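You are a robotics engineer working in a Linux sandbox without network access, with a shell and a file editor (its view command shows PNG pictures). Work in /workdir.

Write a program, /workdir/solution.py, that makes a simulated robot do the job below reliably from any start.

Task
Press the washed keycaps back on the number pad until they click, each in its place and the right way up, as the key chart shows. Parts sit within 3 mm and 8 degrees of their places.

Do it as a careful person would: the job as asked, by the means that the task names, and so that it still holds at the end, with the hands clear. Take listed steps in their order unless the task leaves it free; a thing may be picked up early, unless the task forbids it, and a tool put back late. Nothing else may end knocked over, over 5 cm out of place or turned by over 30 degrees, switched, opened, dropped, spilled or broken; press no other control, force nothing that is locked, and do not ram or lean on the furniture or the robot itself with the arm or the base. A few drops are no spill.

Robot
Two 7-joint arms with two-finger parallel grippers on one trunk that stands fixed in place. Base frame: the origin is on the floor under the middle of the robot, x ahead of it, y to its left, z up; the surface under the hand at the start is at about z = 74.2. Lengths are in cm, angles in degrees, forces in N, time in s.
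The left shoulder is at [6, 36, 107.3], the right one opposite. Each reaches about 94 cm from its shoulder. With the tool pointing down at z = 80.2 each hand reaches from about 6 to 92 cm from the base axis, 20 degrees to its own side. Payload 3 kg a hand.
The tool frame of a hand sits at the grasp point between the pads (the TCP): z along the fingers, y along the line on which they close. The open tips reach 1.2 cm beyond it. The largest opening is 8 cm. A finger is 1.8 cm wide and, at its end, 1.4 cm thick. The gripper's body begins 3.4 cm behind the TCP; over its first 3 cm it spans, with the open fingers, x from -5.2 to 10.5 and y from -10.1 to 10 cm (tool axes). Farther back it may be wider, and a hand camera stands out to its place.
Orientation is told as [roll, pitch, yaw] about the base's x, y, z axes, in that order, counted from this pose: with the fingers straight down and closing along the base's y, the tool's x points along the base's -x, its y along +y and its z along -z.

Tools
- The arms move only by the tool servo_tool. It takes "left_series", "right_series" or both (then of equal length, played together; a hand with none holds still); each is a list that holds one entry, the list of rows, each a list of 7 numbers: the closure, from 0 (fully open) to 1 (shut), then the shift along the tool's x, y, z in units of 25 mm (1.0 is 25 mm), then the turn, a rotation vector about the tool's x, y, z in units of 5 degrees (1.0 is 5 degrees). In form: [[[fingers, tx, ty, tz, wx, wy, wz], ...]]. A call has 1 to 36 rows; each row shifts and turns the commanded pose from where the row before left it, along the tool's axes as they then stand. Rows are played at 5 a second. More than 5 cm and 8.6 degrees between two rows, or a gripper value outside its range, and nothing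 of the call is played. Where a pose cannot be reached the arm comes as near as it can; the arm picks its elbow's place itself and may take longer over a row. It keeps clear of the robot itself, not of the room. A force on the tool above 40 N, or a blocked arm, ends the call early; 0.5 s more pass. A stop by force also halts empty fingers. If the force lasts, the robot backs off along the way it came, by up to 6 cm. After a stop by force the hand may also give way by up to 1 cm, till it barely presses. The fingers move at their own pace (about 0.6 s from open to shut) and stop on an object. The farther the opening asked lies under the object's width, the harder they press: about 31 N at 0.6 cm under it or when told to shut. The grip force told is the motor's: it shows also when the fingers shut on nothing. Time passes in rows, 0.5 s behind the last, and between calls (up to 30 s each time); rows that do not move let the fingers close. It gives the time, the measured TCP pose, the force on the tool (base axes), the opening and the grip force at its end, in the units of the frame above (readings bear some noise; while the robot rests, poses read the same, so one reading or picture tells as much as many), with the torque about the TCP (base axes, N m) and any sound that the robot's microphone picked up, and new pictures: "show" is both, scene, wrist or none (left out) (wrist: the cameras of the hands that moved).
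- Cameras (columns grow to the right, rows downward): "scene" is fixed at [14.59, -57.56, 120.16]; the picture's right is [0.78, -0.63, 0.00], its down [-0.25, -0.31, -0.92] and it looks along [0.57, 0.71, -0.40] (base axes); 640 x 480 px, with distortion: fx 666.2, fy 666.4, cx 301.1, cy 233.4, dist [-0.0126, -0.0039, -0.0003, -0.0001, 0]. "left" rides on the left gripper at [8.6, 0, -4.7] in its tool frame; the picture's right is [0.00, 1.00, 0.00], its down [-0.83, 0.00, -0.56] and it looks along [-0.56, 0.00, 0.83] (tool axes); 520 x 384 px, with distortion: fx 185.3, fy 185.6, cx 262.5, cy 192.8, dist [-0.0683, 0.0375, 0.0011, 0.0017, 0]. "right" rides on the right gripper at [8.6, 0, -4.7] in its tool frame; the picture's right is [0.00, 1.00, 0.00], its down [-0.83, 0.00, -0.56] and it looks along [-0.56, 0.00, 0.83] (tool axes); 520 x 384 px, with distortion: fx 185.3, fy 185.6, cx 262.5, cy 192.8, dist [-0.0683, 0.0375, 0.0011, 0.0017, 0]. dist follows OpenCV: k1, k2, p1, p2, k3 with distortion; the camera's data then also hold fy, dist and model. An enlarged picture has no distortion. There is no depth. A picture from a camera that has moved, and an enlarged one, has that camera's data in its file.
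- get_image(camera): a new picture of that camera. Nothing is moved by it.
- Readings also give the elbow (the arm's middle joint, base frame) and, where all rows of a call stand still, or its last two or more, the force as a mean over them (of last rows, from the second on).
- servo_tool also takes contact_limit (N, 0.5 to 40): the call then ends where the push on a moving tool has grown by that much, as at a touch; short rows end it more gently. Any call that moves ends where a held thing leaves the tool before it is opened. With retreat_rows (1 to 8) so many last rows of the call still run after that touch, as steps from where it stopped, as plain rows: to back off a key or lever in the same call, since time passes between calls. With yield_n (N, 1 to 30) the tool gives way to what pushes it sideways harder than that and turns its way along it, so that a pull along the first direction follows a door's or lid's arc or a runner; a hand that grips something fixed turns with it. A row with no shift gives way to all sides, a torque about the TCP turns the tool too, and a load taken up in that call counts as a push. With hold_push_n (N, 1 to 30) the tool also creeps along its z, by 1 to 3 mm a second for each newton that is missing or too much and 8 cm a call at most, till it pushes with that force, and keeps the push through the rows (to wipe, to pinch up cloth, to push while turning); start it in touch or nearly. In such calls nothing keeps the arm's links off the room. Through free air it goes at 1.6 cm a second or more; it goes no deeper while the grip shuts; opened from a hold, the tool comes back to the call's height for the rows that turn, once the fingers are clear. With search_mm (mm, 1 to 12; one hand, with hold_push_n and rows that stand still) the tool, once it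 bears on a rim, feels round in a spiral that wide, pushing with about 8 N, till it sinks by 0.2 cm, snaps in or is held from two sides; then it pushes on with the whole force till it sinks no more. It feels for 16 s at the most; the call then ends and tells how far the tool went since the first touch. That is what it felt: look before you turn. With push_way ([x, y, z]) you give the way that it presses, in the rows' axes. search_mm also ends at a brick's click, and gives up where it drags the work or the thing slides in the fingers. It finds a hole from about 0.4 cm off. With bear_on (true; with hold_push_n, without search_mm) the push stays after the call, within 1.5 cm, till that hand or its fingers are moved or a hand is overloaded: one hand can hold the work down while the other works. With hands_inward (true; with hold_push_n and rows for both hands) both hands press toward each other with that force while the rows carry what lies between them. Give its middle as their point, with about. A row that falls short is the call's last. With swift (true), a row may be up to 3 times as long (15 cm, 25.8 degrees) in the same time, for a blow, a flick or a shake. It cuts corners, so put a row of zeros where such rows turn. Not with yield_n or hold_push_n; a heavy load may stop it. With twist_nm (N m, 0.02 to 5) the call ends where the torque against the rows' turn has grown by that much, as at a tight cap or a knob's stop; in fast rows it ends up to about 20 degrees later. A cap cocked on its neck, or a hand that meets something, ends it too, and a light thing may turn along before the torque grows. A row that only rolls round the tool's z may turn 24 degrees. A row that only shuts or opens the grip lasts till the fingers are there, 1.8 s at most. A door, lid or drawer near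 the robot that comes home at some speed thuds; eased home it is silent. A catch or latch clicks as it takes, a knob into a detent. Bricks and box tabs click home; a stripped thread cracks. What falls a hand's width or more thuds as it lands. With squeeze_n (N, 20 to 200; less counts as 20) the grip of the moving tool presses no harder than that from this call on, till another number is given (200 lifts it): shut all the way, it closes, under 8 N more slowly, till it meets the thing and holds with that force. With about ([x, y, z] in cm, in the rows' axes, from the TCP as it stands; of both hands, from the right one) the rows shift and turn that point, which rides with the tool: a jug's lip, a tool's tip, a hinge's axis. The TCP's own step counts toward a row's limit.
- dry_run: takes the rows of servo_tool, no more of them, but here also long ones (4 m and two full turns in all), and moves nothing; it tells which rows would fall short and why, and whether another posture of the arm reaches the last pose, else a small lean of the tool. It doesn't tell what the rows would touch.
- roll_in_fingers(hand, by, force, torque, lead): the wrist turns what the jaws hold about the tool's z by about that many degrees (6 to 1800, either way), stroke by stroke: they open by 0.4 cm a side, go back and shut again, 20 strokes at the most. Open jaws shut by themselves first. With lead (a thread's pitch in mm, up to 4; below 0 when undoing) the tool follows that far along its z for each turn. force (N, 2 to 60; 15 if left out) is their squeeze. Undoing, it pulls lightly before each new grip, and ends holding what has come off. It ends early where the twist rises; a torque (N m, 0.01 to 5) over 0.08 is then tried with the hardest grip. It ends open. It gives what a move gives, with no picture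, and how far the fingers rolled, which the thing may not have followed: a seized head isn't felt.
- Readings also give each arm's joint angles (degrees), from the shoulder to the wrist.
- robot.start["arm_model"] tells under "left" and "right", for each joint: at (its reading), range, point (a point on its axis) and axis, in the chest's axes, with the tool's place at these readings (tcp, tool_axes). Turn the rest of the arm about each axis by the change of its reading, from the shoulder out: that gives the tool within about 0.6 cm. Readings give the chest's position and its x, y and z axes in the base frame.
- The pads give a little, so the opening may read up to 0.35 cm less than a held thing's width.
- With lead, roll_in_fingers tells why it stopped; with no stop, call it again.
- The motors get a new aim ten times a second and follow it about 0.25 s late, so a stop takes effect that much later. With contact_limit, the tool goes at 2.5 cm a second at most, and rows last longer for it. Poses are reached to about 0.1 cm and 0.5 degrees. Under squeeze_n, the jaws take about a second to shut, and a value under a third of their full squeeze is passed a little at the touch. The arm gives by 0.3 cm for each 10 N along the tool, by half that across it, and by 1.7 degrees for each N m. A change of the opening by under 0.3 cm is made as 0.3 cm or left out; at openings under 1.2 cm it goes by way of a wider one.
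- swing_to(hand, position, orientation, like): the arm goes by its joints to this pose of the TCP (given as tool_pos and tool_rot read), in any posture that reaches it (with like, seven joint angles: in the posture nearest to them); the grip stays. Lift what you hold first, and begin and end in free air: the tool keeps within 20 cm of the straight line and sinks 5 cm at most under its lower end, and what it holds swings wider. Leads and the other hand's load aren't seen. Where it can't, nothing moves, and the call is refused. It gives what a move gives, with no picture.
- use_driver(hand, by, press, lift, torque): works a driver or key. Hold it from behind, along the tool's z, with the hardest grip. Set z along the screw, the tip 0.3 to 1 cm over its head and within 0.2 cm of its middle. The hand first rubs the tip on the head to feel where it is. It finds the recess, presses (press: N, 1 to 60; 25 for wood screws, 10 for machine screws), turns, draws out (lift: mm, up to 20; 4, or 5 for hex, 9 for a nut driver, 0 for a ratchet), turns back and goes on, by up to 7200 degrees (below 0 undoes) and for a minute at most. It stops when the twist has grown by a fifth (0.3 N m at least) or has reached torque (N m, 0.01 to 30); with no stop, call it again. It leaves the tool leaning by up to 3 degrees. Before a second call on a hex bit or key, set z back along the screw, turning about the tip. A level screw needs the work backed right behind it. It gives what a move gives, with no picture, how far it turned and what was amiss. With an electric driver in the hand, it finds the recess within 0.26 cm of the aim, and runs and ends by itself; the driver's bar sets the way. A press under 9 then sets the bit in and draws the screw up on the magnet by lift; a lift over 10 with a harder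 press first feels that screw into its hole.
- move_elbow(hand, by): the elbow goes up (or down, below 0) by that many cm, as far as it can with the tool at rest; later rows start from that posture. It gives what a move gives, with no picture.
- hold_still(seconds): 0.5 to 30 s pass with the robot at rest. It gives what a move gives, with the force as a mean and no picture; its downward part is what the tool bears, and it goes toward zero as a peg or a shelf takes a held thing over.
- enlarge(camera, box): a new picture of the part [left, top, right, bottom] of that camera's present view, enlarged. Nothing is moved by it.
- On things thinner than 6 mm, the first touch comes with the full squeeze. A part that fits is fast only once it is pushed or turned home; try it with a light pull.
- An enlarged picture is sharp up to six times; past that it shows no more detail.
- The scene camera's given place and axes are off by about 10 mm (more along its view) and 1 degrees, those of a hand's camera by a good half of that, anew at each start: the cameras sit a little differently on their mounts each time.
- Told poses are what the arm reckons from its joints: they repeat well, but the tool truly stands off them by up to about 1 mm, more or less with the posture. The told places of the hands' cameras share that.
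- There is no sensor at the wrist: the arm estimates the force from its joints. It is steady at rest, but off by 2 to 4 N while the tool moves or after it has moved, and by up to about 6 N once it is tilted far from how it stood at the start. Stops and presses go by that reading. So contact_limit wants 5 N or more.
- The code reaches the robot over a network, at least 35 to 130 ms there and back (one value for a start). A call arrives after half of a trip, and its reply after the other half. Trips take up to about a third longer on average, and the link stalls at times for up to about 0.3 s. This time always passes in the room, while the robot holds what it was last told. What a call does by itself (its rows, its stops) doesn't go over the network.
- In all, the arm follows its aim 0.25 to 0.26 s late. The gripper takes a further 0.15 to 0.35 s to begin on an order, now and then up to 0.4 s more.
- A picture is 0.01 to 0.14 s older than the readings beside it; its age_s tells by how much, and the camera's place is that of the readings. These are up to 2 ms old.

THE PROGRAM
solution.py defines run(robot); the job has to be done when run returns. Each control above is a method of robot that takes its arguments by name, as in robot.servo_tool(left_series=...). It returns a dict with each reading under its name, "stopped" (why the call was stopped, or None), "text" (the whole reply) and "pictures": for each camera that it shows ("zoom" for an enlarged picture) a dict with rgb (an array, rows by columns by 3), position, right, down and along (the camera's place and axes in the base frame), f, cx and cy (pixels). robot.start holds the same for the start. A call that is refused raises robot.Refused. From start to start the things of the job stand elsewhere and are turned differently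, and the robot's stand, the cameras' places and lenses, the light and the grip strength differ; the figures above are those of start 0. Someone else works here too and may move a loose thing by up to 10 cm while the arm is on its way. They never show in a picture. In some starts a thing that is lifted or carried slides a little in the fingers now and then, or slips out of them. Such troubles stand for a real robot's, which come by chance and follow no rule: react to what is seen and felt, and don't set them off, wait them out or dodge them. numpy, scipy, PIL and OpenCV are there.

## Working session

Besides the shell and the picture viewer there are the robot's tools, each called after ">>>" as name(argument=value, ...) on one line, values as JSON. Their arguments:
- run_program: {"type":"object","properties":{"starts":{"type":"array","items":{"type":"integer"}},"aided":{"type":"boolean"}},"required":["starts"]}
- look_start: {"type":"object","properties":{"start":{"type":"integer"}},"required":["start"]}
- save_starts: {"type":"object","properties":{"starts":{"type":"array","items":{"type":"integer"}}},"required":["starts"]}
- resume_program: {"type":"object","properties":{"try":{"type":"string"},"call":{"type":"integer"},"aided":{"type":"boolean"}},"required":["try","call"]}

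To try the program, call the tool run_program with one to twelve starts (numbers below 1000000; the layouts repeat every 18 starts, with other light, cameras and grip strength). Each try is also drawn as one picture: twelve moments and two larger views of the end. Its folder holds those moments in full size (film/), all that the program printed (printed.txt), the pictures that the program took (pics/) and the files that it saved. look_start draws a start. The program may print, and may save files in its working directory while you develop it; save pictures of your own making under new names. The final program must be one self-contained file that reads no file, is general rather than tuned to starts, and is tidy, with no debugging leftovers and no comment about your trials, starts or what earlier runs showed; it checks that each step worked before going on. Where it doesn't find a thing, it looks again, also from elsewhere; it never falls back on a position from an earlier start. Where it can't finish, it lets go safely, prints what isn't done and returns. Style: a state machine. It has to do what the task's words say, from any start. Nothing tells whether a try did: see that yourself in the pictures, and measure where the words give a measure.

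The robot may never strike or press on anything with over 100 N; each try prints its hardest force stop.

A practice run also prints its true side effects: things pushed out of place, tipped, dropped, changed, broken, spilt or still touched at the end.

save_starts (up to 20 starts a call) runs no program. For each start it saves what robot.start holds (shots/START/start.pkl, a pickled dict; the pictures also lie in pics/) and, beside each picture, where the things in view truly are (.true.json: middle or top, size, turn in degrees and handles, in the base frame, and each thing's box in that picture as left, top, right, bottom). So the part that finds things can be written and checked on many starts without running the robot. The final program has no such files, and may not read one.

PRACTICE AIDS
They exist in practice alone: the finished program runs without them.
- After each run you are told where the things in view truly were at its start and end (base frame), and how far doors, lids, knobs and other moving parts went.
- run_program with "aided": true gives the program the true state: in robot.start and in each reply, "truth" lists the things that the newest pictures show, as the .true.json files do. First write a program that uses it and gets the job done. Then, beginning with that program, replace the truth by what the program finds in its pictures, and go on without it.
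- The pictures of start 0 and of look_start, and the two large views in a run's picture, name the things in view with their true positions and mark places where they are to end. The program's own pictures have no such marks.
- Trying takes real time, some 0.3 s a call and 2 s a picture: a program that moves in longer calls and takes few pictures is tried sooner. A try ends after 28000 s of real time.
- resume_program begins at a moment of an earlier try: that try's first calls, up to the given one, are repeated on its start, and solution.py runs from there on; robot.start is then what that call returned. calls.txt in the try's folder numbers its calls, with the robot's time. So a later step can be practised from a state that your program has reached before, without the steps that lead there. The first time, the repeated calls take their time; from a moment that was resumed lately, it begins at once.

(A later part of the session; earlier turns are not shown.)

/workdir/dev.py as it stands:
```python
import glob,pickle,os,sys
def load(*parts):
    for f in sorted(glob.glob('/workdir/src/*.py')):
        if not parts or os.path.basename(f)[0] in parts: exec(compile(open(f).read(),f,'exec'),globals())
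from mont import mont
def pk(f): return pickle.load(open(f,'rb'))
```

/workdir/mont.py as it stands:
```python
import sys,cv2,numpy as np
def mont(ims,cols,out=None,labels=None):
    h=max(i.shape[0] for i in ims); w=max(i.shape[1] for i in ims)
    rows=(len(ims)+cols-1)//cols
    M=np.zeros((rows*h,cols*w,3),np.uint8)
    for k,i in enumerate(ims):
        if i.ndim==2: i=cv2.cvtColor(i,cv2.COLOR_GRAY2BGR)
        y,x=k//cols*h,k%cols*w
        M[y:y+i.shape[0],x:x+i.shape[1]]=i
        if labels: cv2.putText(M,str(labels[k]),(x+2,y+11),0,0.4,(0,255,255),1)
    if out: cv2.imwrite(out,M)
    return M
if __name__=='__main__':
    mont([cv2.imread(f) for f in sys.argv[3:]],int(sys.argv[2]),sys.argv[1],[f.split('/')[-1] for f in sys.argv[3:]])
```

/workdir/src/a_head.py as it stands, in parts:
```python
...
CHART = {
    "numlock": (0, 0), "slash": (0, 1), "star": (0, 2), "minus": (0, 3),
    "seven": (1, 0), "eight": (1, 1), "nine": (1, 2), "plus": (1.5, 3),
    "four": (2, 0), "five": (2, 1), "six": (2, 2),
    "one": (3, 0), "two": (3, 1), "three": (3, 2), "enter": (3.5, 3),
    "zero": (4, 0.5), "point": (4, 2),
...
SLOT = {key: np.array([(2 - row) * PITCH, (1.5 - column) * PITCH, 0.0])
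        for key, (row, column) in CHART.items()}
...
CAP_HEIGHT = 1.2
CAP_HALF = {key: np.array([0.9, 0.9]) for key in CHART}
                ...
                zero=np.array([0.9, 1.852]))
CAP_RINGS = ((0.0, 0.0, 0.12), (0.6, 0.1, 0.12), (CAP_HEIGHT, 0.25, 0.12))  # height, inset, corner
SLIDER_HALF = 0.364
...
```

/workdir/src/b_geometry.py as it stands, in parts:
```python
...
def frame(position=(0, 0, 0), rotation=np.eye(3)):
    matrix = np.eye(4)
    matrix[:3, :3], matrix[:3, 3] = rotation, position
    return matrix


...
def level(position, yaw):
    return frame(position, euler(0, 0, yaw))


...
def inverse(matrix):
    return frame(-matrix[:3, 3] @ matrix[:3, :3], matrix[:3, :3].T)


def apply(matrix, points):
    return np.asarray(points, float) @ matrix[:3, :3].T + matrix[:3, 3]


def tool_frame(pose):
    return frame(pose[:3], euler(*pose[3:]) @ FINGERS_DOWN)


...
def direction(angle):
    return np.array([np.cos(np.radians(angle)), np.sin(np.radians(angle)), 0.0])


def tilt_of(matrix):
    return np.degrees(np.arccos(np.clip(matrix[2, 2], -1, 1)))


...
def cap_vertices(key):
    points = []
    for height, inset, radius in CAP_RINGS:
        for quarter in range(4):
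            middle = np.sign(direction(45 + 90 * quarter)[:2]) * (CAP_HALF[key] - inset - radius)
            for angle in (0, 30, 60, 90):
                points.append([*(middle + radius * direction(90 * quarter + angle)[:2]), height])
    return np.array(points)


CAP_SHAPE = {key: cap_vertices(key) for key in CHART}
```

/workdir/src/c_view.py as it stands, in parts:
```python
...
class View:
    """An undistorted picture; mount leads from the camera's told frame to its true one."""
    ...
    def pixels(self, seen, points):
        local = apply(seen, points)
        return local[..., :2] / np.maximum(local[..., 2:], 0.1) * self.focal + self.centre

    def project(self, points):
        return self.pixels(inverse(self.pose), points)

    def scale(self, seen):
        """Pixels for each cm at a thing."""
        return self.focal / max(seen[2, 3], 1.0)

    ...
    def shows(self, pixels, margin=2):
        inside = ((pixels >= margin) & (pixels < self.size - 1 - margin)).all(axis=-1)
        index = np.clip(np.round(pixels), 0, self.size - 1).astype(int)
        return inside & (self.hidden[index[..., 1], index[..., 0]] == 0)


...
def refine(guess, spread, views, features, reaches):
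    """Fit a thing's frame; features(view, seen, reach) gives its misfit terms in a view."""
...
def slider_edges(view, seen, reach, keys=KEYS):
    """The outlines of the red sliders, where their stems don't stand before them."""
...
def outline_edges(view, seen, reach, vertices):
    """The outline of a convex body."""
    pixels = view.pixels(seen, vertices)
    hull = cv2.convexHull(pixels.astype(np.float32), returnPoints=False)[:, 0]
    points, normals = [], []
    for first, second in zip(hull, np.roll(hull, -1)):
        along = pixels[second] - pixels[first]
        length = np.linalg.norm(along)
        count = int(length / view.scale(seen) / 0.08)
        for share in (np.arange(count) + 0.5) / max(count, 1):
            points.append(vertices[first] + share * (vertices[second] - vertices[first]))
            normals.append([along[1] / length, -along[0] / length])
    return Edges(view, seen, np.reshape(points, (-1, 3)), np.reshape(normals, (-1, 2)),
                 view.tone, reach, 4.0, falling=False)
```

View /workdir/v/a.png

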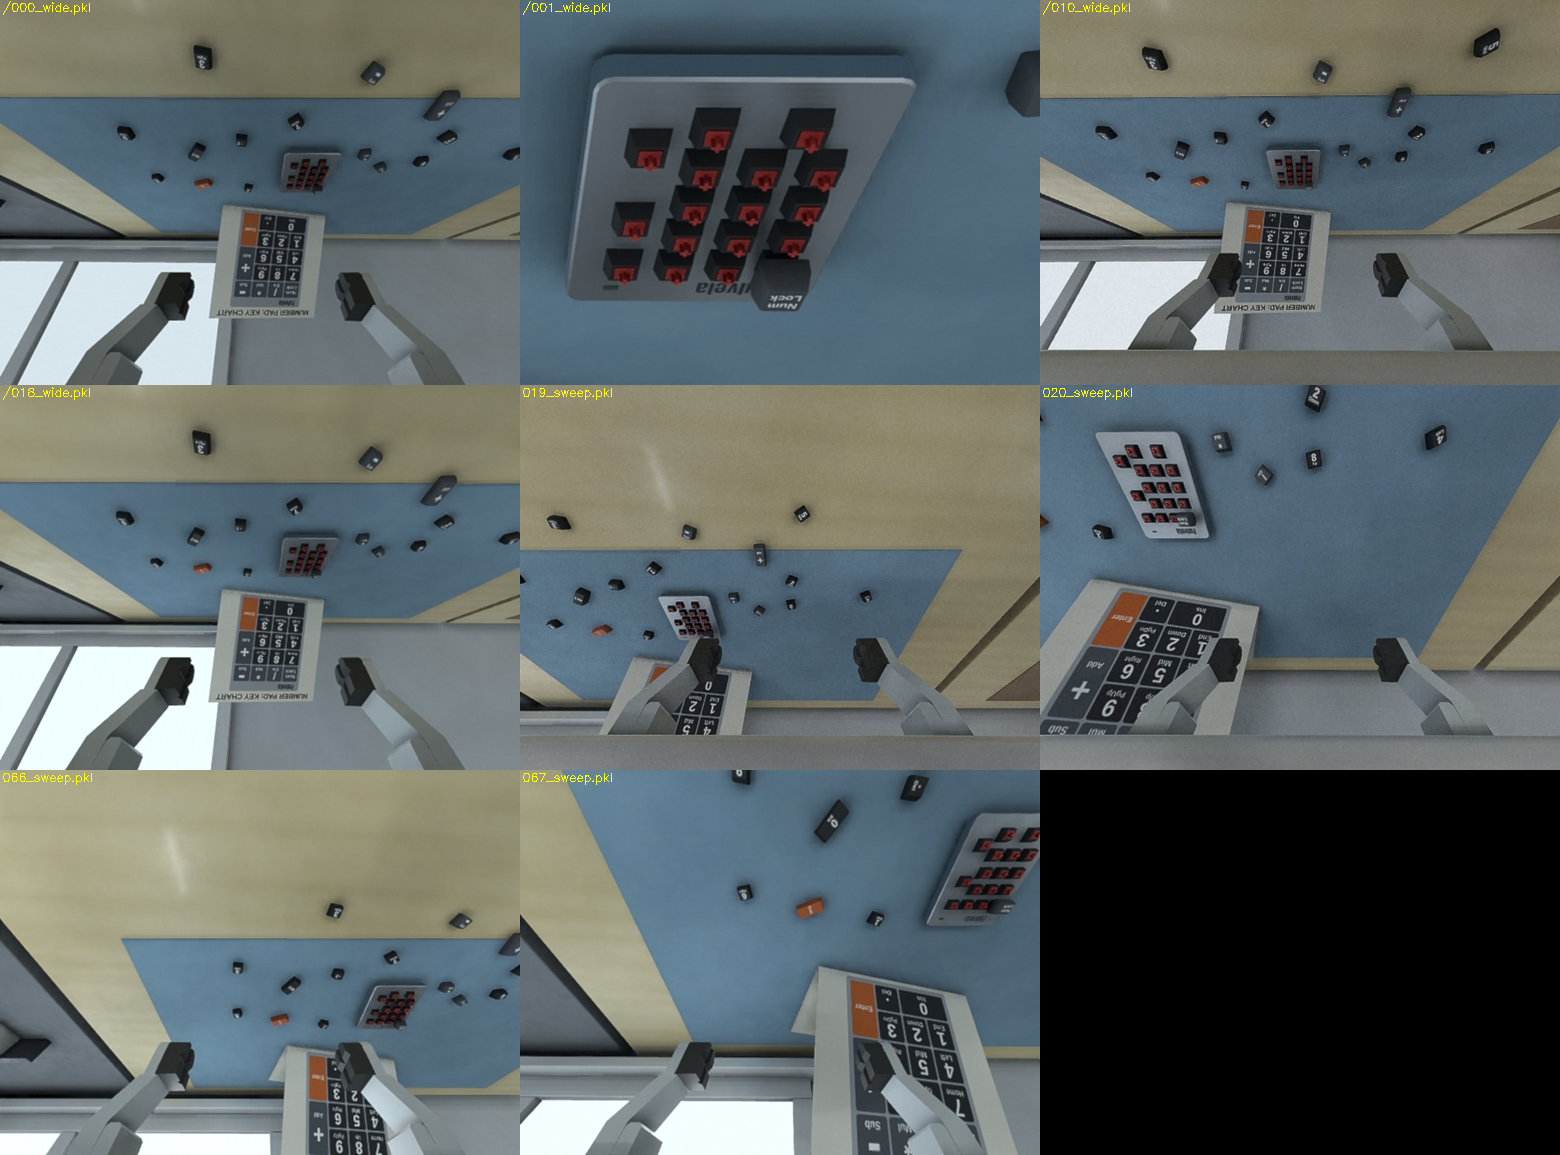

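```bash
cd /workdir && cat > shape1.py <<'E'
import dev,time,glob; dev.load('a','b','c'); from dev import *
from scipy.optimize import least_squares
np.set_printoptions(suppress=True,linewidth=200,precision=3)
M0=pk('mounts0.pkl'); M12=pk('runs/010_start12/mounts.pkl')
def truth_frame(t):
    return level(np.array(t['centre'])-[0,0,.6],t['yaw']-90)
def groups():
    G=[]
    for key in CHART:
        for pat,M in((f'runs/010_start12/*cap_{key}.pkl',M12),(f'runs/009_start0/cap_{key}_?.pkl',M0)):
            P=[pk(f) for f in sorted(glob.glob(pat))]
            if not P: continue
            if key=='numlock': g=M['left'][1]@frame(SLOT[key]); 
            else:
                ts=[[t for t in p['truth'] if t['name'].startswith(key)] for p in P]
                P=[p for p,t in zip(P,ts) if t and t[0]['centre']==[t for t in ts if t][0][0]['centre']]
                if not P: continue
                t=[t for t in ts if t][0][0]; g=truth_frame(t)
            V=[]
            for p in P:
                v=View(p,M[p['hand']][0]); rd=p['read']; h=p['hand']
                T=tool_frame(np.r_[rd[h+'_tool_pos'],rd[h+'_tool_rot']])
                if v.shows(v.project(apply(g,CAP_SHAPE[key])),6).all(): V.append(v)
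            if V: G.append([key,g,V,pat])
    return G
def verts(key,rings):
    pts=[]
    for height,inset,radius in rings:
        for q in range(4):
            m=np.sign(direction(45+90*q)[:2])*(CAP_HALF[key]-inset-radius)
            for a in (0,22.5,45,67.5,90): pts.append([*(m+radius*direction(90*q+a)[:2]),height])
    return np.array(pts)
if __name__=='__main__':
    G=groups(); print([(g[0],len(g[2])) for g in G])
    G=[g for g in G if g[0] in('seven','nine','six','one','two','three','point','four','five','eight','enter') and len(g[2])>=4]
    H=[0,.3,.6,.9,1.2]
    par=np.array([0,0.02,.06,.15,.25,.12,.12,1.2])
    rings=lambda p:[(h*p[7]/1.2,p[i],p[5]+(p[6]-p[5])*h/1.2) for i,h in enumerate(H)]
    for it,reach in enumerate((.2,.08,.05,.04,.04,.04)):
        obs=[]
        for g in G:
            key=g[0]; vs=verts(key,rings(par)); f=lambda v,s,r:[outline_edges(v,s,r,vs)]
            g[1]=refine(g[1],[.3,.3,.3,3,3,5],g[2],f,[reach,reach])
            for v in g[2]:
                pv=refine(g[1],[.03,.03,.004,.05,.05,.1],[v],f,[reach]) if it else g[1]
                e=outline_edges(v,v.seen(pv),reach,vs)
                obs.append((key,v,v.seen(pv),e))
        def res(p):
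            out=[]
            VS={k:verts(k,rings(p)) for k in('one','enter')}
            for key,v,seen,e in obs:
                px=v.pixels(seen,VS['enter' if key=='enter' else 'one'])
                out.append(((px@e.normals.T).max(0)-(e.found*e.normals).sum(1)))
            return np.concatenate(out)
        r=least_squares(res,par,loss='cauchy',f_scale=.5); par=r.x
        print(par,np.median(np.abs(r.fun)),len(r.fun))
    for g in G: print(g[0],g[1][:3,3],round(tilt_of(g[1]),2))
    ims=[]
    for key,v,seen,e in obs[::7][:12]:
        im=np.clip(v.tone,0,255).astype(np.uint8)[...,::-1].copy(); px=v.pixels(seen,verts(key,rings(par)))
        for q in e.found: cv2.circle(im,tuple(np.round(q*8).astype(int)),8,(0,0,255),-1,cv2.LINE_AA,3)
        for q in px.reshape(5,-1,2)[[0,4]]: cv2.polylines(im,[np.round(q*8).astype(np.int32)],True,(0,255,0),1,cv2.LINE_AA,3)
        ims.append(im[:,60:460])
    mont(ims,4,'v/a.png')
E
time python3 shape1.py
```

```text
[('numlock', 5), ('slash', 5), ('slash', 6), ('star', 5), ('star', 6), ('minus', 5), ('minus', 6), ('seven', 5), ('seven', 6), ('eight', 5), ('eight', 6), ('nine', 4), ('nine', 6), ('plus', 5), ('plus', 5), ('four', 5), ('four', 5), ('five', 5), ('five', 3), ('six', 5), ('six', 6), ('one', 5), ('one', 6), ('two', 5), ('three', 5), ('three', 6), ('enter', 5), ('enter', 6), ('zero', 5), ('zero', 6), ('point', 5), ('point', 6)]
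[-0.002  0.002  0.035  0.115  0.205  0.164  0.097  1.212] 1.2219067137705792 8729
[-0.004 -0.005  0.035  0.114  0.199  0.16   0.078  1.212] 0.33663119548893405 8779
[-0.005 -0.01   0.035  0.113  0.196  0.172  0.072  1.21 ] 0.30267099246731277 8919
[-0.005 -0.012  0.037  0.111  0.194  0.168  0.076  1.21 ] 0.2947407454617377 8854
[-0.006 -0.013  0.038  0.11   0.194  0.163  0.073  1.21 ] 0.28846439784200584 8879
[-0.006 -0.013  0.039  0.11   0.194  0.164  0.071  1.21 ] 0.2893846903781139 8917
seven [56.702 -0.633 74.278] 0.74
seven [ 73.373 -10.177  74.282] 0.16
eight [64.953 23.136 74.314] 1.04
eight [90.542 26.12  74.203] 0.13
nine [ 58.87  -26.571  74.297] 1.79
nine [ 62.878 -15.303  74.28 ] 0.59
four [62.922 37.348 74.306] 3.3
four [68.486 43.569 74.219] 0.36
five [47.75  24.419 74.143] 0.54
six [ 70.508 -27.561  74.291] 1.02
six [ 68.668 -24.957  74.291] 1.87
one [74.111 -8.811 74.277] 0.1
one [55.902 -0.913 74.278] 0.91
two [59.421 23.13  74.311] 0.66
three [ 48.916 -11.792  74.067] 0.46
three [ 54.235 -20.331  74.292] 1.06
enter [ 72.586 -18.544  74.289] 1.24
enter [ 60.36  -10.311  74.269] 1.23
point [60.154 -8.855 74.276] 1.93
point [59.198 -5.181 74.281] 0.29
real	0m10.526s
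user	0m12.407s
sys	0m1.258s
```

View /workdir/v/a.png

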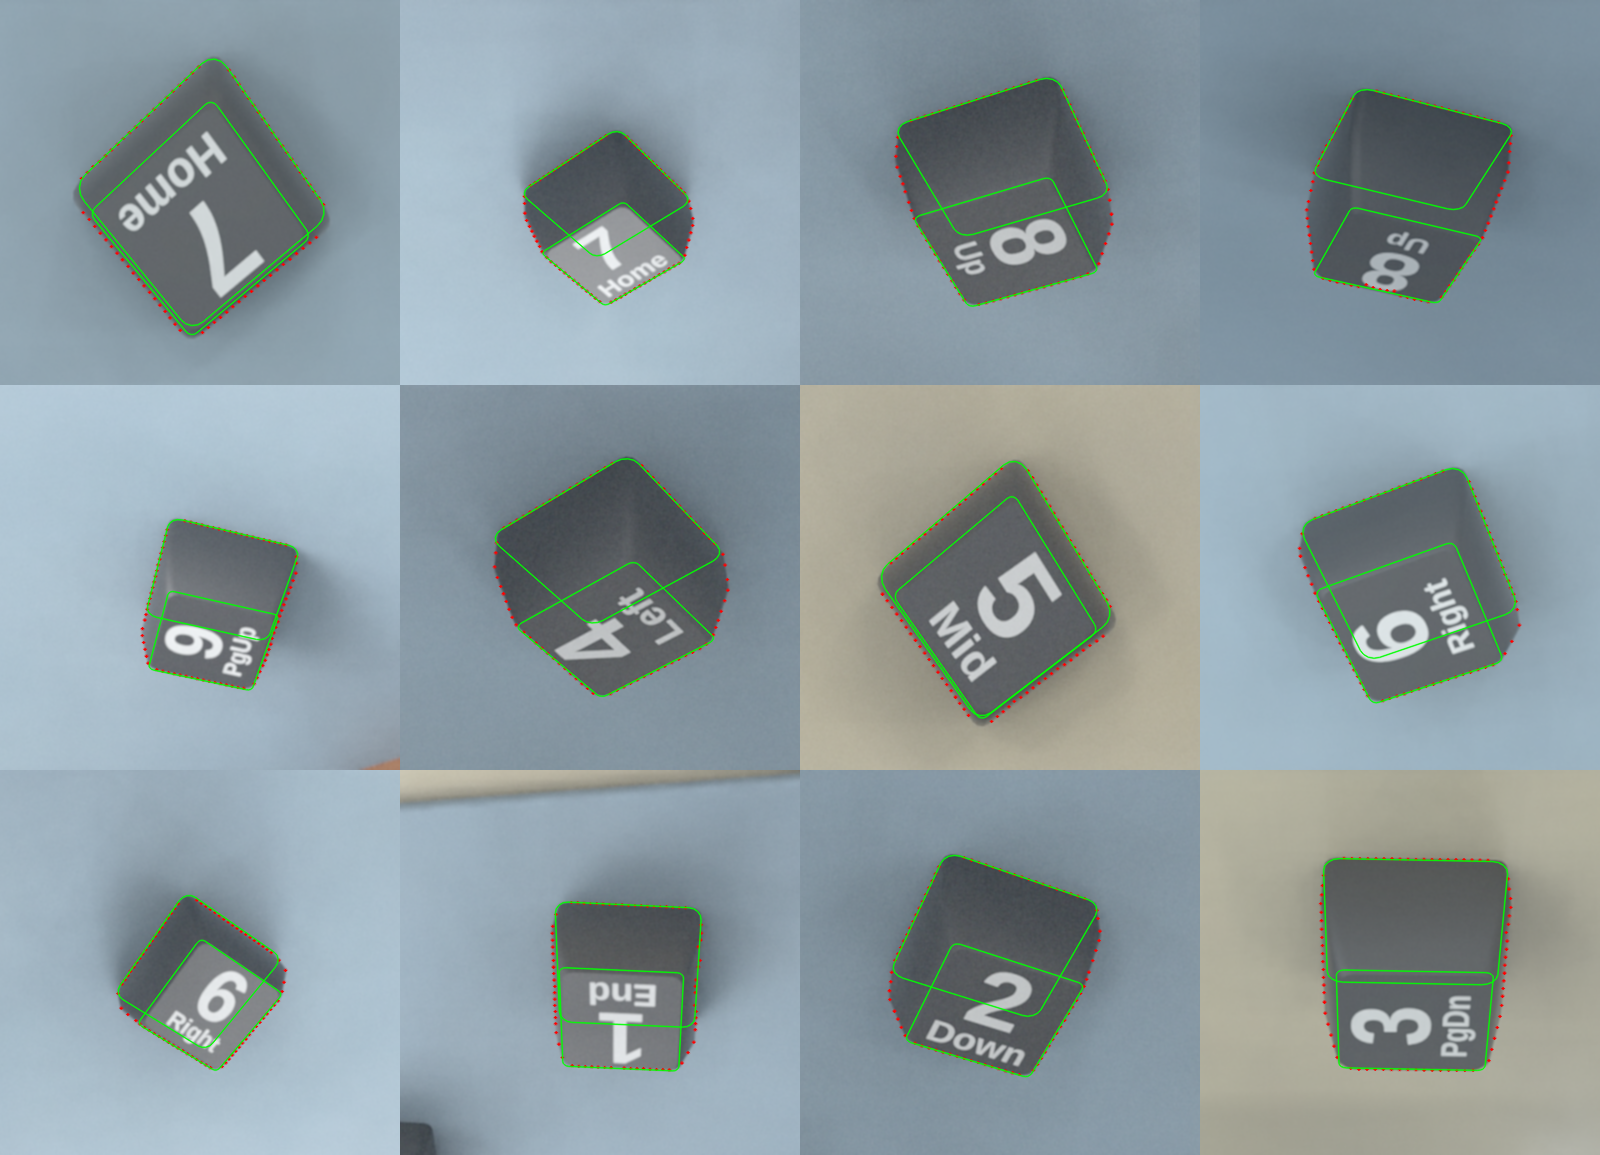

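```bash
cd /workdir && cat > shape2.py <<'E'
from shape1 import *
def vv(key,p):
    b,h1,i1,txp,txm,ty,r0,r1,H,sl=p; pts=[]
    for height,ins,radius,s in ((0,(b,b,b),r0,0),(h1,(i1,i1,i1),r0,0),(H,(txp,txm,ty),r1,sl)):
        for q in range(4):
            sg=np.sign(direction(45+90*q)[:2]); m=sg*(CAP_HALF[key]-[ins[0] if sg[0]>0 else ins[1],ins[2]]-radius)
            for a in (0,22.5,45,67.5,90):
                xy=m+radius*direction(90*q+a)[:2]; pts.append([*xy,height+s*xy[0]])
    return np.array(pts)
G=groups()
G=[g for g in G if g[0] in('seven','nine','six','one','two','three','point','four','five','eight','enter','slash','star','minus') and len(g[2])>=4 and not (g[0]=='three' and '009' in g[3])]
par=np.array([0,.45,0,.2,.2,.2,.15,.1,1.2,0])
for it,reach in enumerate((.15,.08,.05,.04,.04,.04,.04,.04)):
    obs=[]
    for g in G:
        key=g[0]; vs=vv(key,par); f=lambda v,s,r:[outline_edges(v,s,r,vs)]
        g[1]=refine(g[1],[.3,.3,.3,0,0,5],g[2],f,[reach,reach])
        for v in g[2]:
            pv=refine(g[1],[.03,.03,.004,0,0,.1],[v],f,[reach]) if it else g[1]
            obs.append((key,v,v.seen(pv),outline_edges(v,v.seen(pv),reach,vs)))
    def res(p):
        out=[]; VS={k:vv(k,p) for k in('one','enter')}
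        for key,v,seen,e in obs:
            px=v.pixels(seen@frame([p[10],0,p[11]]) if len(p)>10 else seen,VS['enter' if key=='enter' else 'one'])
            out.append(((px@e.normals.T).max(0)-(e.found*e.normals).sum(1)))
        return np.concatenate(out)
    r=least_squares(res,par,loss='cauchy',f_scale=.5); par=r.x
    print(par,np.median(np.abs(r.fun)),len(r.fun))
ims=[]
for key,v,seen,e in obs[3::9][:12]:
    im=np.clip((v.tone-50)*1.8,0,255).astype(np.uint8)[...,::-1].copy(); px=v.pixels(seen,vv(key,par))
    for q in px: cv2.circle(im,tuple(np.round(q*8).astype(int)),6,(0,0,255),-1,cv2.LINE_AA,3)
    ims.append(im[:,60:460])
mont(ims,4,'v/a.png')
E
time python3 shape2.py
```

```text
[-0.003  0.508  0.005  0.184  0.183  0.183  0.135  0.782  1.196  0.002] 0.9221775024507224 11151
[-0.003  0.478  0.003  0.178  0.18   0.177  0.133  0.945  1.185 -0.004] 0.28215665590064987 9798
[-0.004  0.445  0.     0.177  0.177  0.176  0.141  1.011  1.187 -0.001] 0.2536744433585625 9616
[-0.004  0.43  -0.001  0.178  0.177  0.176  0.142  1.073  1.188 -0.   ] 0.23825589993009544 9528
[-0.004  0.42  -0.002  0.179  0.178  0.177  0.144  1.136  1.19   0.002] 0.24529572356832574 9714
[-0.005  0.414 -0.002  0.18   0.178  0.178  0.145  1.2    1.192  0.003] 0.2535990950101752 9930
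[-0.005  0.408 -0.003  0.181  0.179  0.179  0.147  1.264  1.193  0.004] 0.2622043901497193 10308
[-0.005  0.405 -0.003  0.182  0.18   0.18   0.149  1.324  1.194  0.005] 0.2618369634938631 10775
real	0m16.288s
user	0m23.881s
sys	0m0.891s
```

View /workdir/v/a.png

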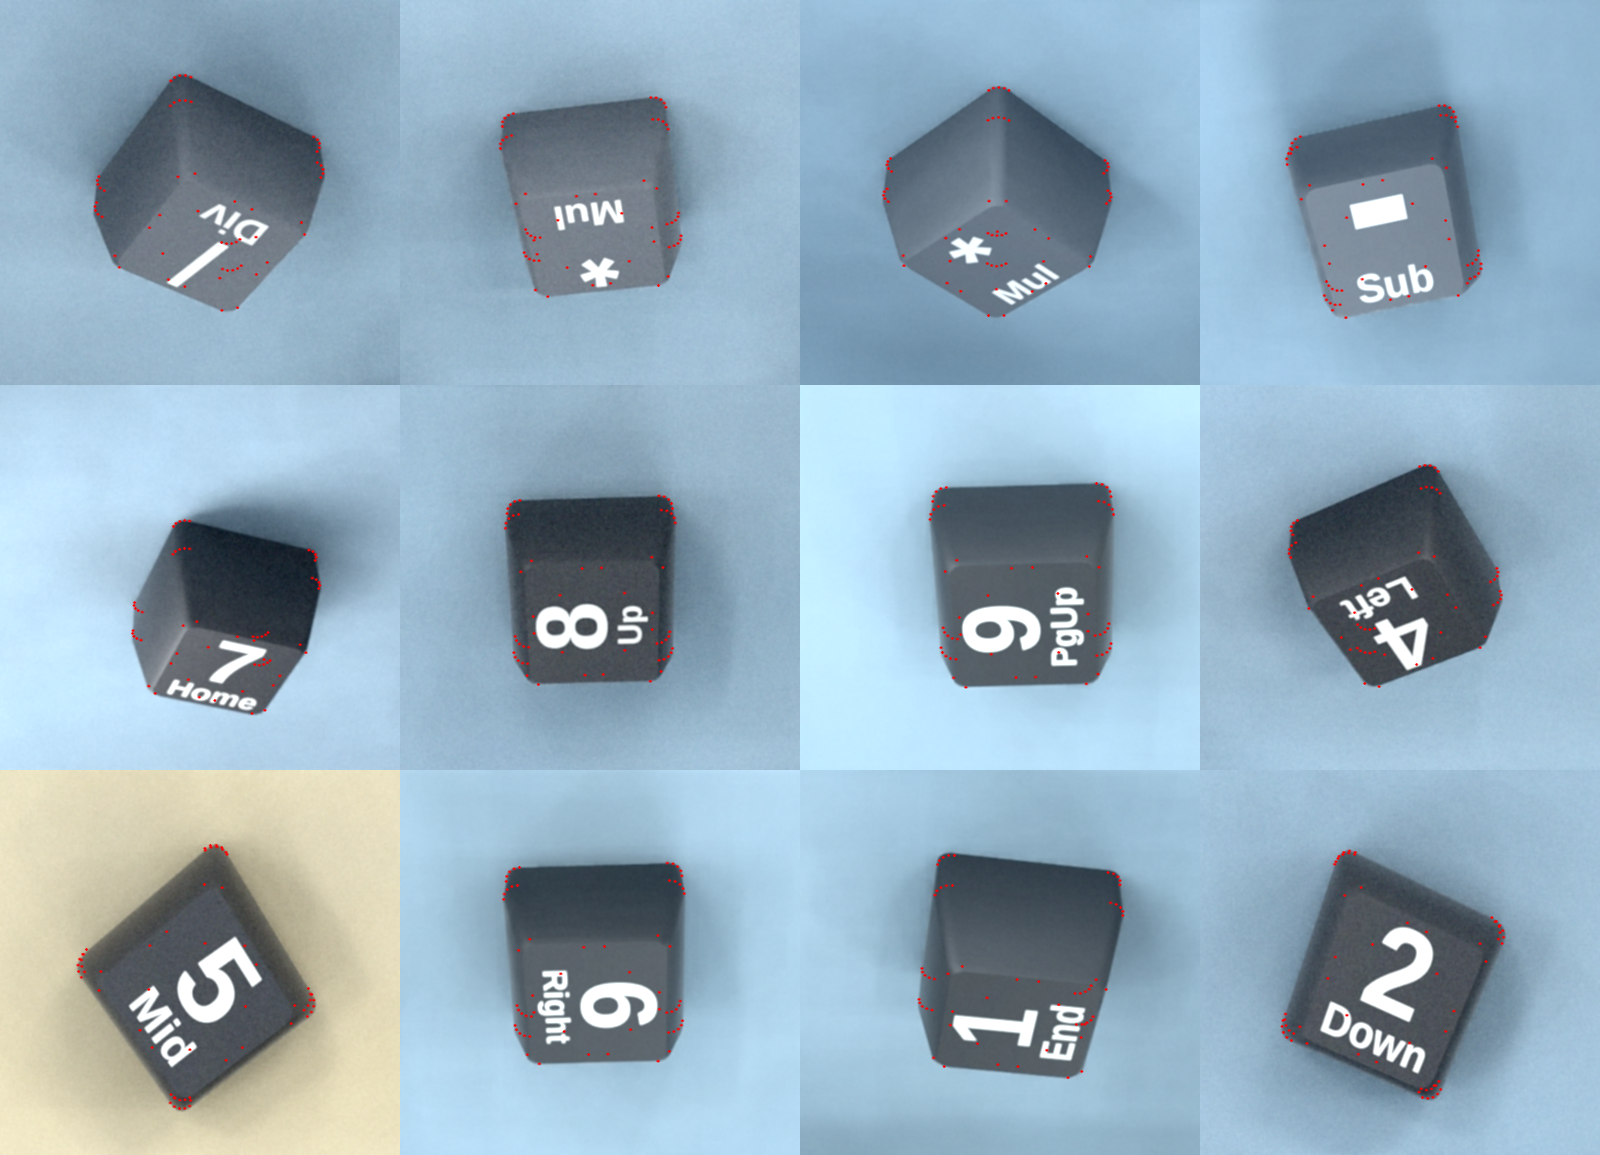

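```bash
cd /workdir && python3 - <<'E'
s=open('shape2.py').read()
s=s.replace("b,h1,i1,txp,txm,ty,r0,r1,H,sl=p; pts=[]","b,h1,ty,r0,r1,H=p; pts=[]; i1=b; txp=txm=ty; sl=0")
s=s.replace("par=np.array([0,.45,0,.2,.2,.2,.15,.1,1.2,0])","par=np.array([0,.45,.19,.15,.15,1.2])")
s=s.replace("r=least_squares(res,par,loss='cauchy',f_scale=.5)","r=least_squares(res,par,loss='cauchy',f_scale=.5,bounds=([-1,0,0,0.02,.02,1],[1,1,.5,.3,.3,1.4]))")
s=s.replace("length / view.scale(seen) / 0.08","length / view.scale(seen) / 0.03")
s=s.replace("obs[3::9]","obs[5::9]")
open('shape2.py','w').write(s)
E
sed -i 's|count = int(length / view.scale(seen) / 0.08)|count = int(round(length / view.scale(seen) / 0.06))|' src/c_view.py; time python3 shape2.py
```

```text
[-0.002  0.446  0.182  0.134  0.116  1.196] 0.8458865992179483 17470
[-0.002  0.463  0.183  0.128  0.127  1.202] 0.25502574623550345 17863
[-0.001  0.478  0.184  0.125  0.129  1.205] 0.26359009732207994 17909
[-0.001  0.489  0.183  0.124  0.13   1.207] 0.2670434398148416 17930
[-0.001  0.467  0.182  0.127  0.123  1.206] 0.25120969361938705 17927
[-0.     0.482  0.182  0.123  0.13   1.208] 0.2417455887016331 17955
[0.    0.493 0.182 0.122 0.132 1.209] 0.24867491645014184 17938
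[0.    0.475 0.18  0.124 0.125 1.207] 0.24287261804259686 17944
real	0m13.478s
user	0m16.093s
sys	0m0.912s
```

View /workdir/v/a.png

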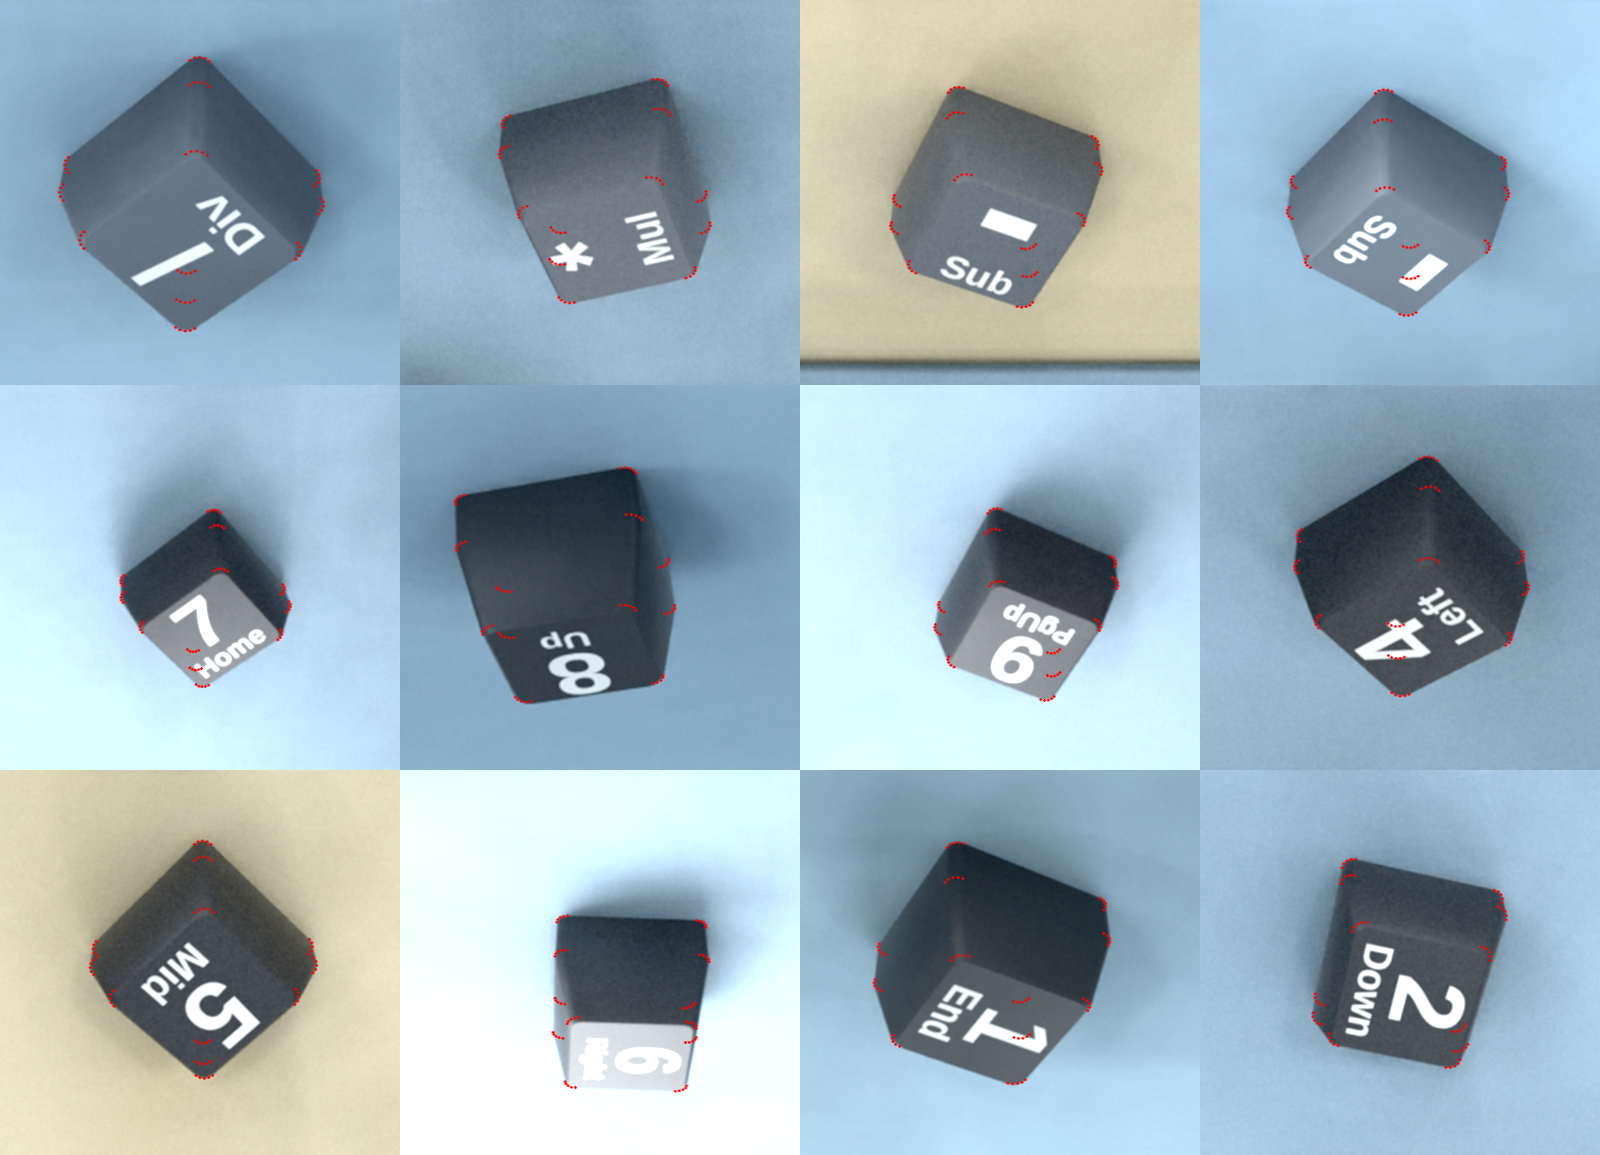

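```bash
cd /workdir && python3 - <<'E'
s=open('src/a_head.py').read()
s=s.replace("CAP_RINGS = ((0.0, 0.0, 0.12), (0.6, 0.1, 0.12), (CAP_HEIGHT, 0.25, 0.12))  # height, inset, corner",
"SKIRT, TOP_INSET, CAP_CORNER = 0.5, 0.18, 0.125")
open('src/a_head.py','w').write(s)
s=open('src/b_geometry.py').read()
s=s.replace("for height, inset, radius in CAP_RINGS:","for height, inset in ((0, 0), (SKIRT, 0), (CAP_HEIGHT, TOP_INSET)):")
s=s.replace("(CAP_HALF[key] - inset - radius)","(CAP_HALF[key] - inset - CAP_CORNER)").replace("middle + radius *","middle + CAP_CORNER *")
open('src/b_geometry.py','w').write(s)
E
cat > leg1.py <<'E'
from shape1 import *
G=groups(); RES=100
def rect(v,g,key,H):
    hx,hy=np.round((CAP_HALF[key]-.2)*RES).astype(int)
    a,b=np.meshgrid((hx-.5-np.arange(2*hx))/RES,(hy-.5-np.arange(2*hy))/RES,indexing='ij')
    P=np.dstack([a,b,np.full(a.shape,H)]); px=v.project(apply(g,P)).astype(np.float32)
    return cv2.remap(v.rgb.mean(2),px,None,cv2.INTER_CUBIC)
D={}
for key,g,V,pat in G:
    f=lambda v,s,r:[outline_edges(v,s,r,CAP_SHAPE[key])]
    tilted=pat.startswith('runs/009') and key in('zero','three') or (key=='plus' and '010' in pat)
    if key!='numlock': g=refine(g,[.3,.3,.3,*([5,5] if tilted else [0,0]),5],V,f,[.2,.1,.05,.04,.04])
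    for v in V:
        if key=='numlock': pv=refine(M12['left'][1],[.1,.1,.01,0,0,.2],[v],lambda v,s,r:[slider_edges(v,s,r,['slash','seven','eight'])],[.08,.05])@frame(SLOT[key])
        else: pv=refine(g,[.03,.03,.004,0,0,.1],[v],f,[.04,.04])
        ray=inverse(v.seen(pv))[:3,3]; 
        D.setdefault(key,[]).append((v,pv,ray[:2]/(ray[2]-1.2),v.scale(v.seen(pv))))
def norm(im):
    c=im[8:-8,8:-8]; bg=np.median(c); fg=np.percentile(c[c>(bg+c.max())/2],70); return np.clip((im-bg)/(fg-bg),-.1,1.1).astype(np.float32)
def shift(T,im):
    W=np.eye(2,3,dtype=np.float32); m=np.zeros(T.shape,np.uint8); m[6:-6,6:-6]=1
    c,W=cv2.findTransformECC(T,im,W,cv2.MOTION_TRANSLATION,(3,50,1e-5),m,5); return W
H=1.205; A=[];b=[]; out={}
for key,L in D.items():
    ims=[norm(rect(v,pv,key,H)) for v,pv,_,_ in L]
    w=np.array([(sc/np.hypot(1,np.linalg.norm(r)))**3 for _,_,r,sc in L]); T=np.average(ims,0,w).astype(np.float32)
    for it in range(2):
        Ws=[shift(T,im) for im in ims]; sh=np.array([W[:,2] for W in Ws]); mean=sh.mean(0)
        for W in Ws: W[:,2]-=mean
        T=np.average([cv2.warpAffine(im,W,im.shape[::-1],flags=cv2.INTER_CUBIC|cv2.WARP_INVERSE_MAP,borderMode=cv2.BORDER_REPLICATE) for im,W in zip(ims,Ws)],0,w).astype(np.float32)
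    d=-(sh-mean)[:,::-1]/RES; r=np.array([l[2] for l in L]); r-=r.mean(0)
    print(key,len(L),'shift sd',d.std(0),'dH',round(-(d*r).sum()/(r*r).sum(),4)); out[key]=T
pickle.dump(out,open('legends_gray.pkl','wb'))
mont([np.clip(T*255,0,255).astype(np.uint8) for T in out.values()],6,'v/a.png')
E
time python3 leg1.py
```

```text
numlock 5 shift sd [0.006 0.003] dH -0.0072
slash 11 shift sd [0.038 0.038] dH 0.0678
star 11 shift sd [0.033 0.04 ] dH 0.0665
minus 11 shift sd [0.033 0.034] dH 0.0702
seven 11 shift sd [0.047 0.039] dH 0.0671
eight 11 shift sd [0.063 0.034] dH 0.0666
nine 10 shift sd [0.039 0.034] dH 0.0668Traceback (most recent call last):
  File "/workdir/leg1.py", line 28, in <module>
    Ws=[shift(T,im) for im in ims]; sh=np.array([W[:,2] for W in Ws]); mean=sh.mean(0)
        ~~~~~^^^^^^
  File "/workdir/leg1.py", line 22, in shift
    c,W=cv2.findTransformECC(T,im,W,cv2.MOTION_TRANSLATION,(3,50,1e-5),m,5); return W
        ~~~~~~~~~~~~~~~~~~~~^^^^^^^^^^^^^^^^^^^^^^^^^^^^^^^^^^^^^^^^^^^^^^^
cv2.error: OpenCV(4.12.0) /io/opencv/modules/video/src/ecc.cpp:589: error: (-7:Iterations do not converge) The algorithm stopped before its convergence. The correlation is going to be minimized. Images may be uncorrelated or non-overlapped in function 'findTransformECC'


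real	0m6.244s
user	0m5.478s
sys	0m0.886s
```

View /workdir/v/a.png

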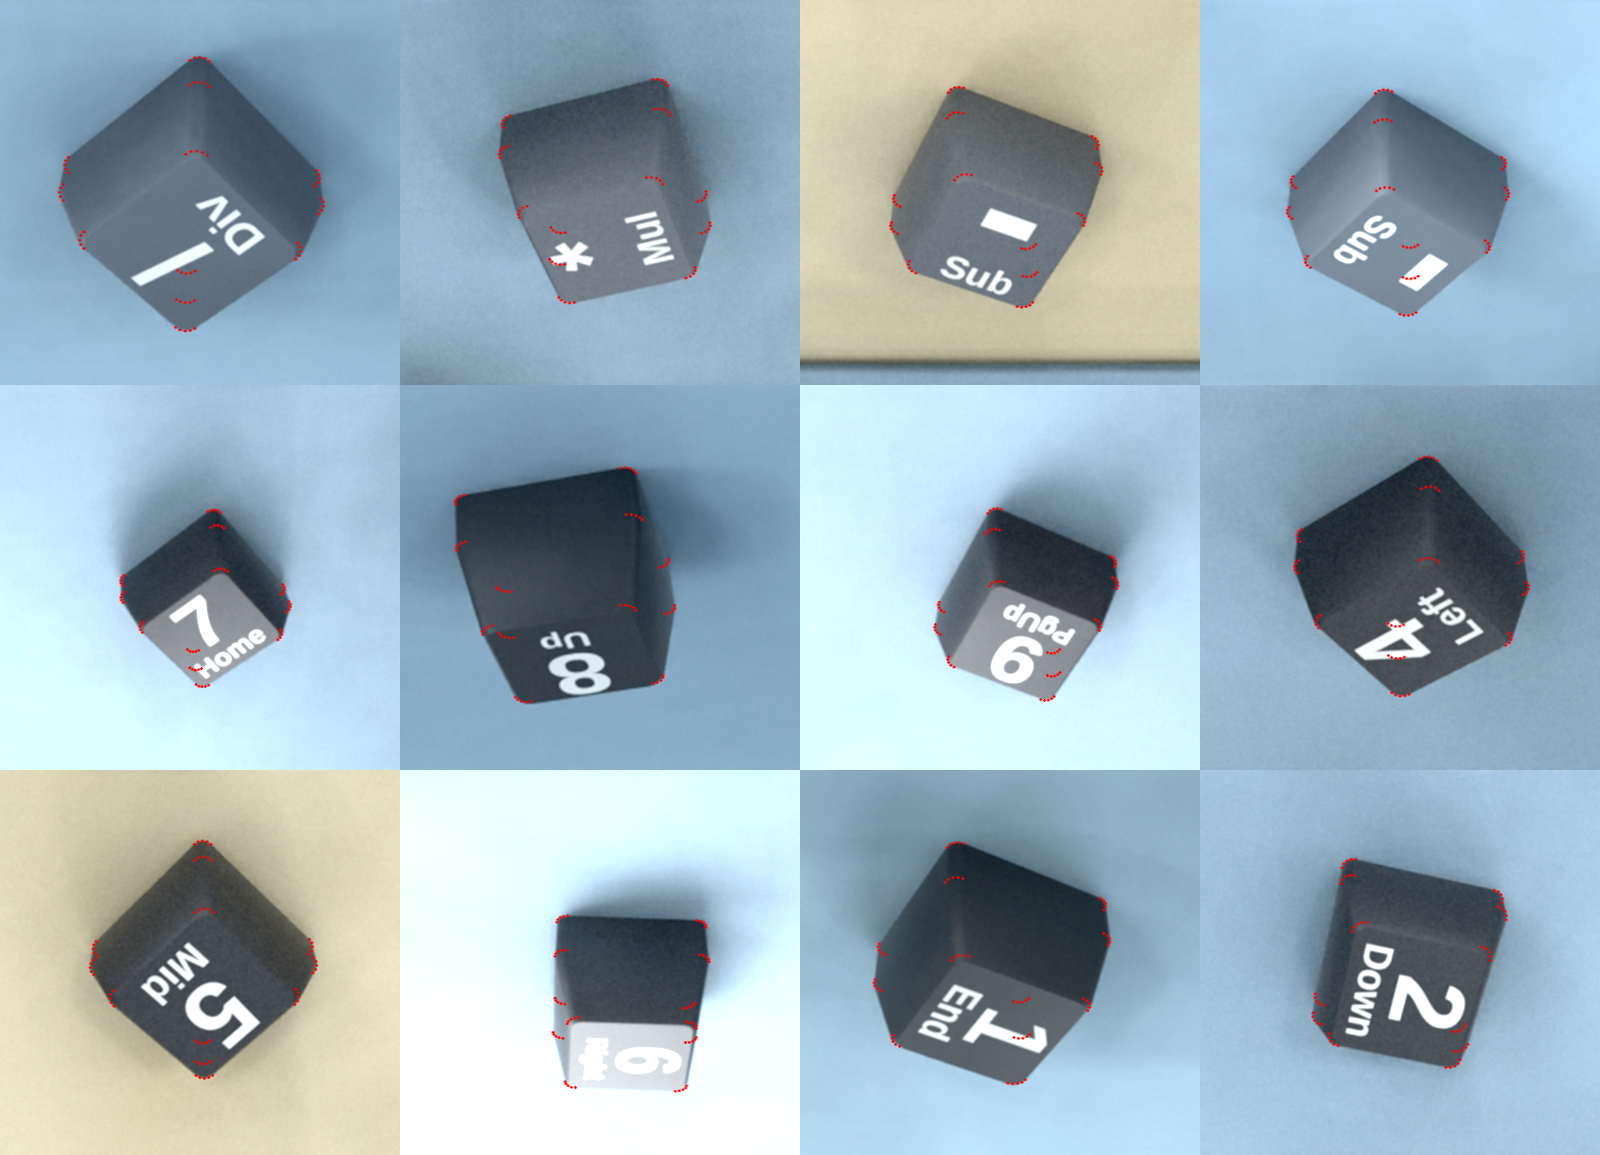

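```bash
cd /workdir && sed -i 's/^H=1.205/H=1.272/; s/ims=\[norm(rect(v,pv,key,H))/ims=[norm(rect(v,pv,key,H if key!="numlock" else 1.198))/' leg1.py && rm v/a.png; time python3 leg1.py
```

```text
numlock 5 shift sd [0.005 0.001] dH 0.0001
slash 11 shift sd [0.004 0.003] dH 0.0002
star 11 shift sd [0.004 0.003] dH -0.0012
minus 11 shift sd [0.002 0.004] dH 0.0027
seven 11 shift sd [0.001 0.002] dH -0.0003
eight 11 shift sd [0.003 0.001] dH -0.0009
nine 10 shift sd [0.004 0.002] dH -0.0007Traceback (most recent call last):
  File "/workdir/leg1.py", line 28, in <module>
    Ws=[shift(T,im) for im in ims]; sh=np.array([W[:,2] for W in Ws]); mean=sh.mean(0)
        ~~~~~^^^^^^
  File "/workdir/leg1.py", line 22, in shift
    c,W=cv2.findTransformECC(T,im,W,cv2.MOTION_TRANSLATION,(3,50,1e-5),m,5); return W
        ~~~~~~~~~~~~~~~~~~~~^^^^^^^^^^^^^^^^^^^^^^^^^^^^^^^^^^^^^^^^^^^^^^^
cv2.error: OpenCV(4.12.0) /io/opencv/modules/video/src/ecc.cpp:589: error: (-7:Iterations do not converge) The algorithm stopped before its convergence. The correlation is going to be minimized. Images may be uncorrelated or non-overlapped in function 'findTransformECC'


real	0m5.650s
user	0m4.957s
sys	0m0.823s
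```

View /workdir/v/a.png

```text
The path /workdir/v/a.png does not exist. Please provide a valid path.
```

```bash
cd /workdir && python3 - <<'E'
s=open('leg1.py').read()
s=s[:s.index('H=1.272')]+'''
ims=[];lab=[]
for key in('plus','enter','zero','five'):
    for v,pv,_,_ in D[key]: r=np.clip(rect(v,pv,key,1.272),0,255).astype(np.uint8); ims.append(r.T if key=='zero' else r); lab.append(f'{key} {tilt_of(pv):.0f}')
mont(ims,11,'v/a.png',lab)
'''
exec(s)
E
```

```text
(no output)
```

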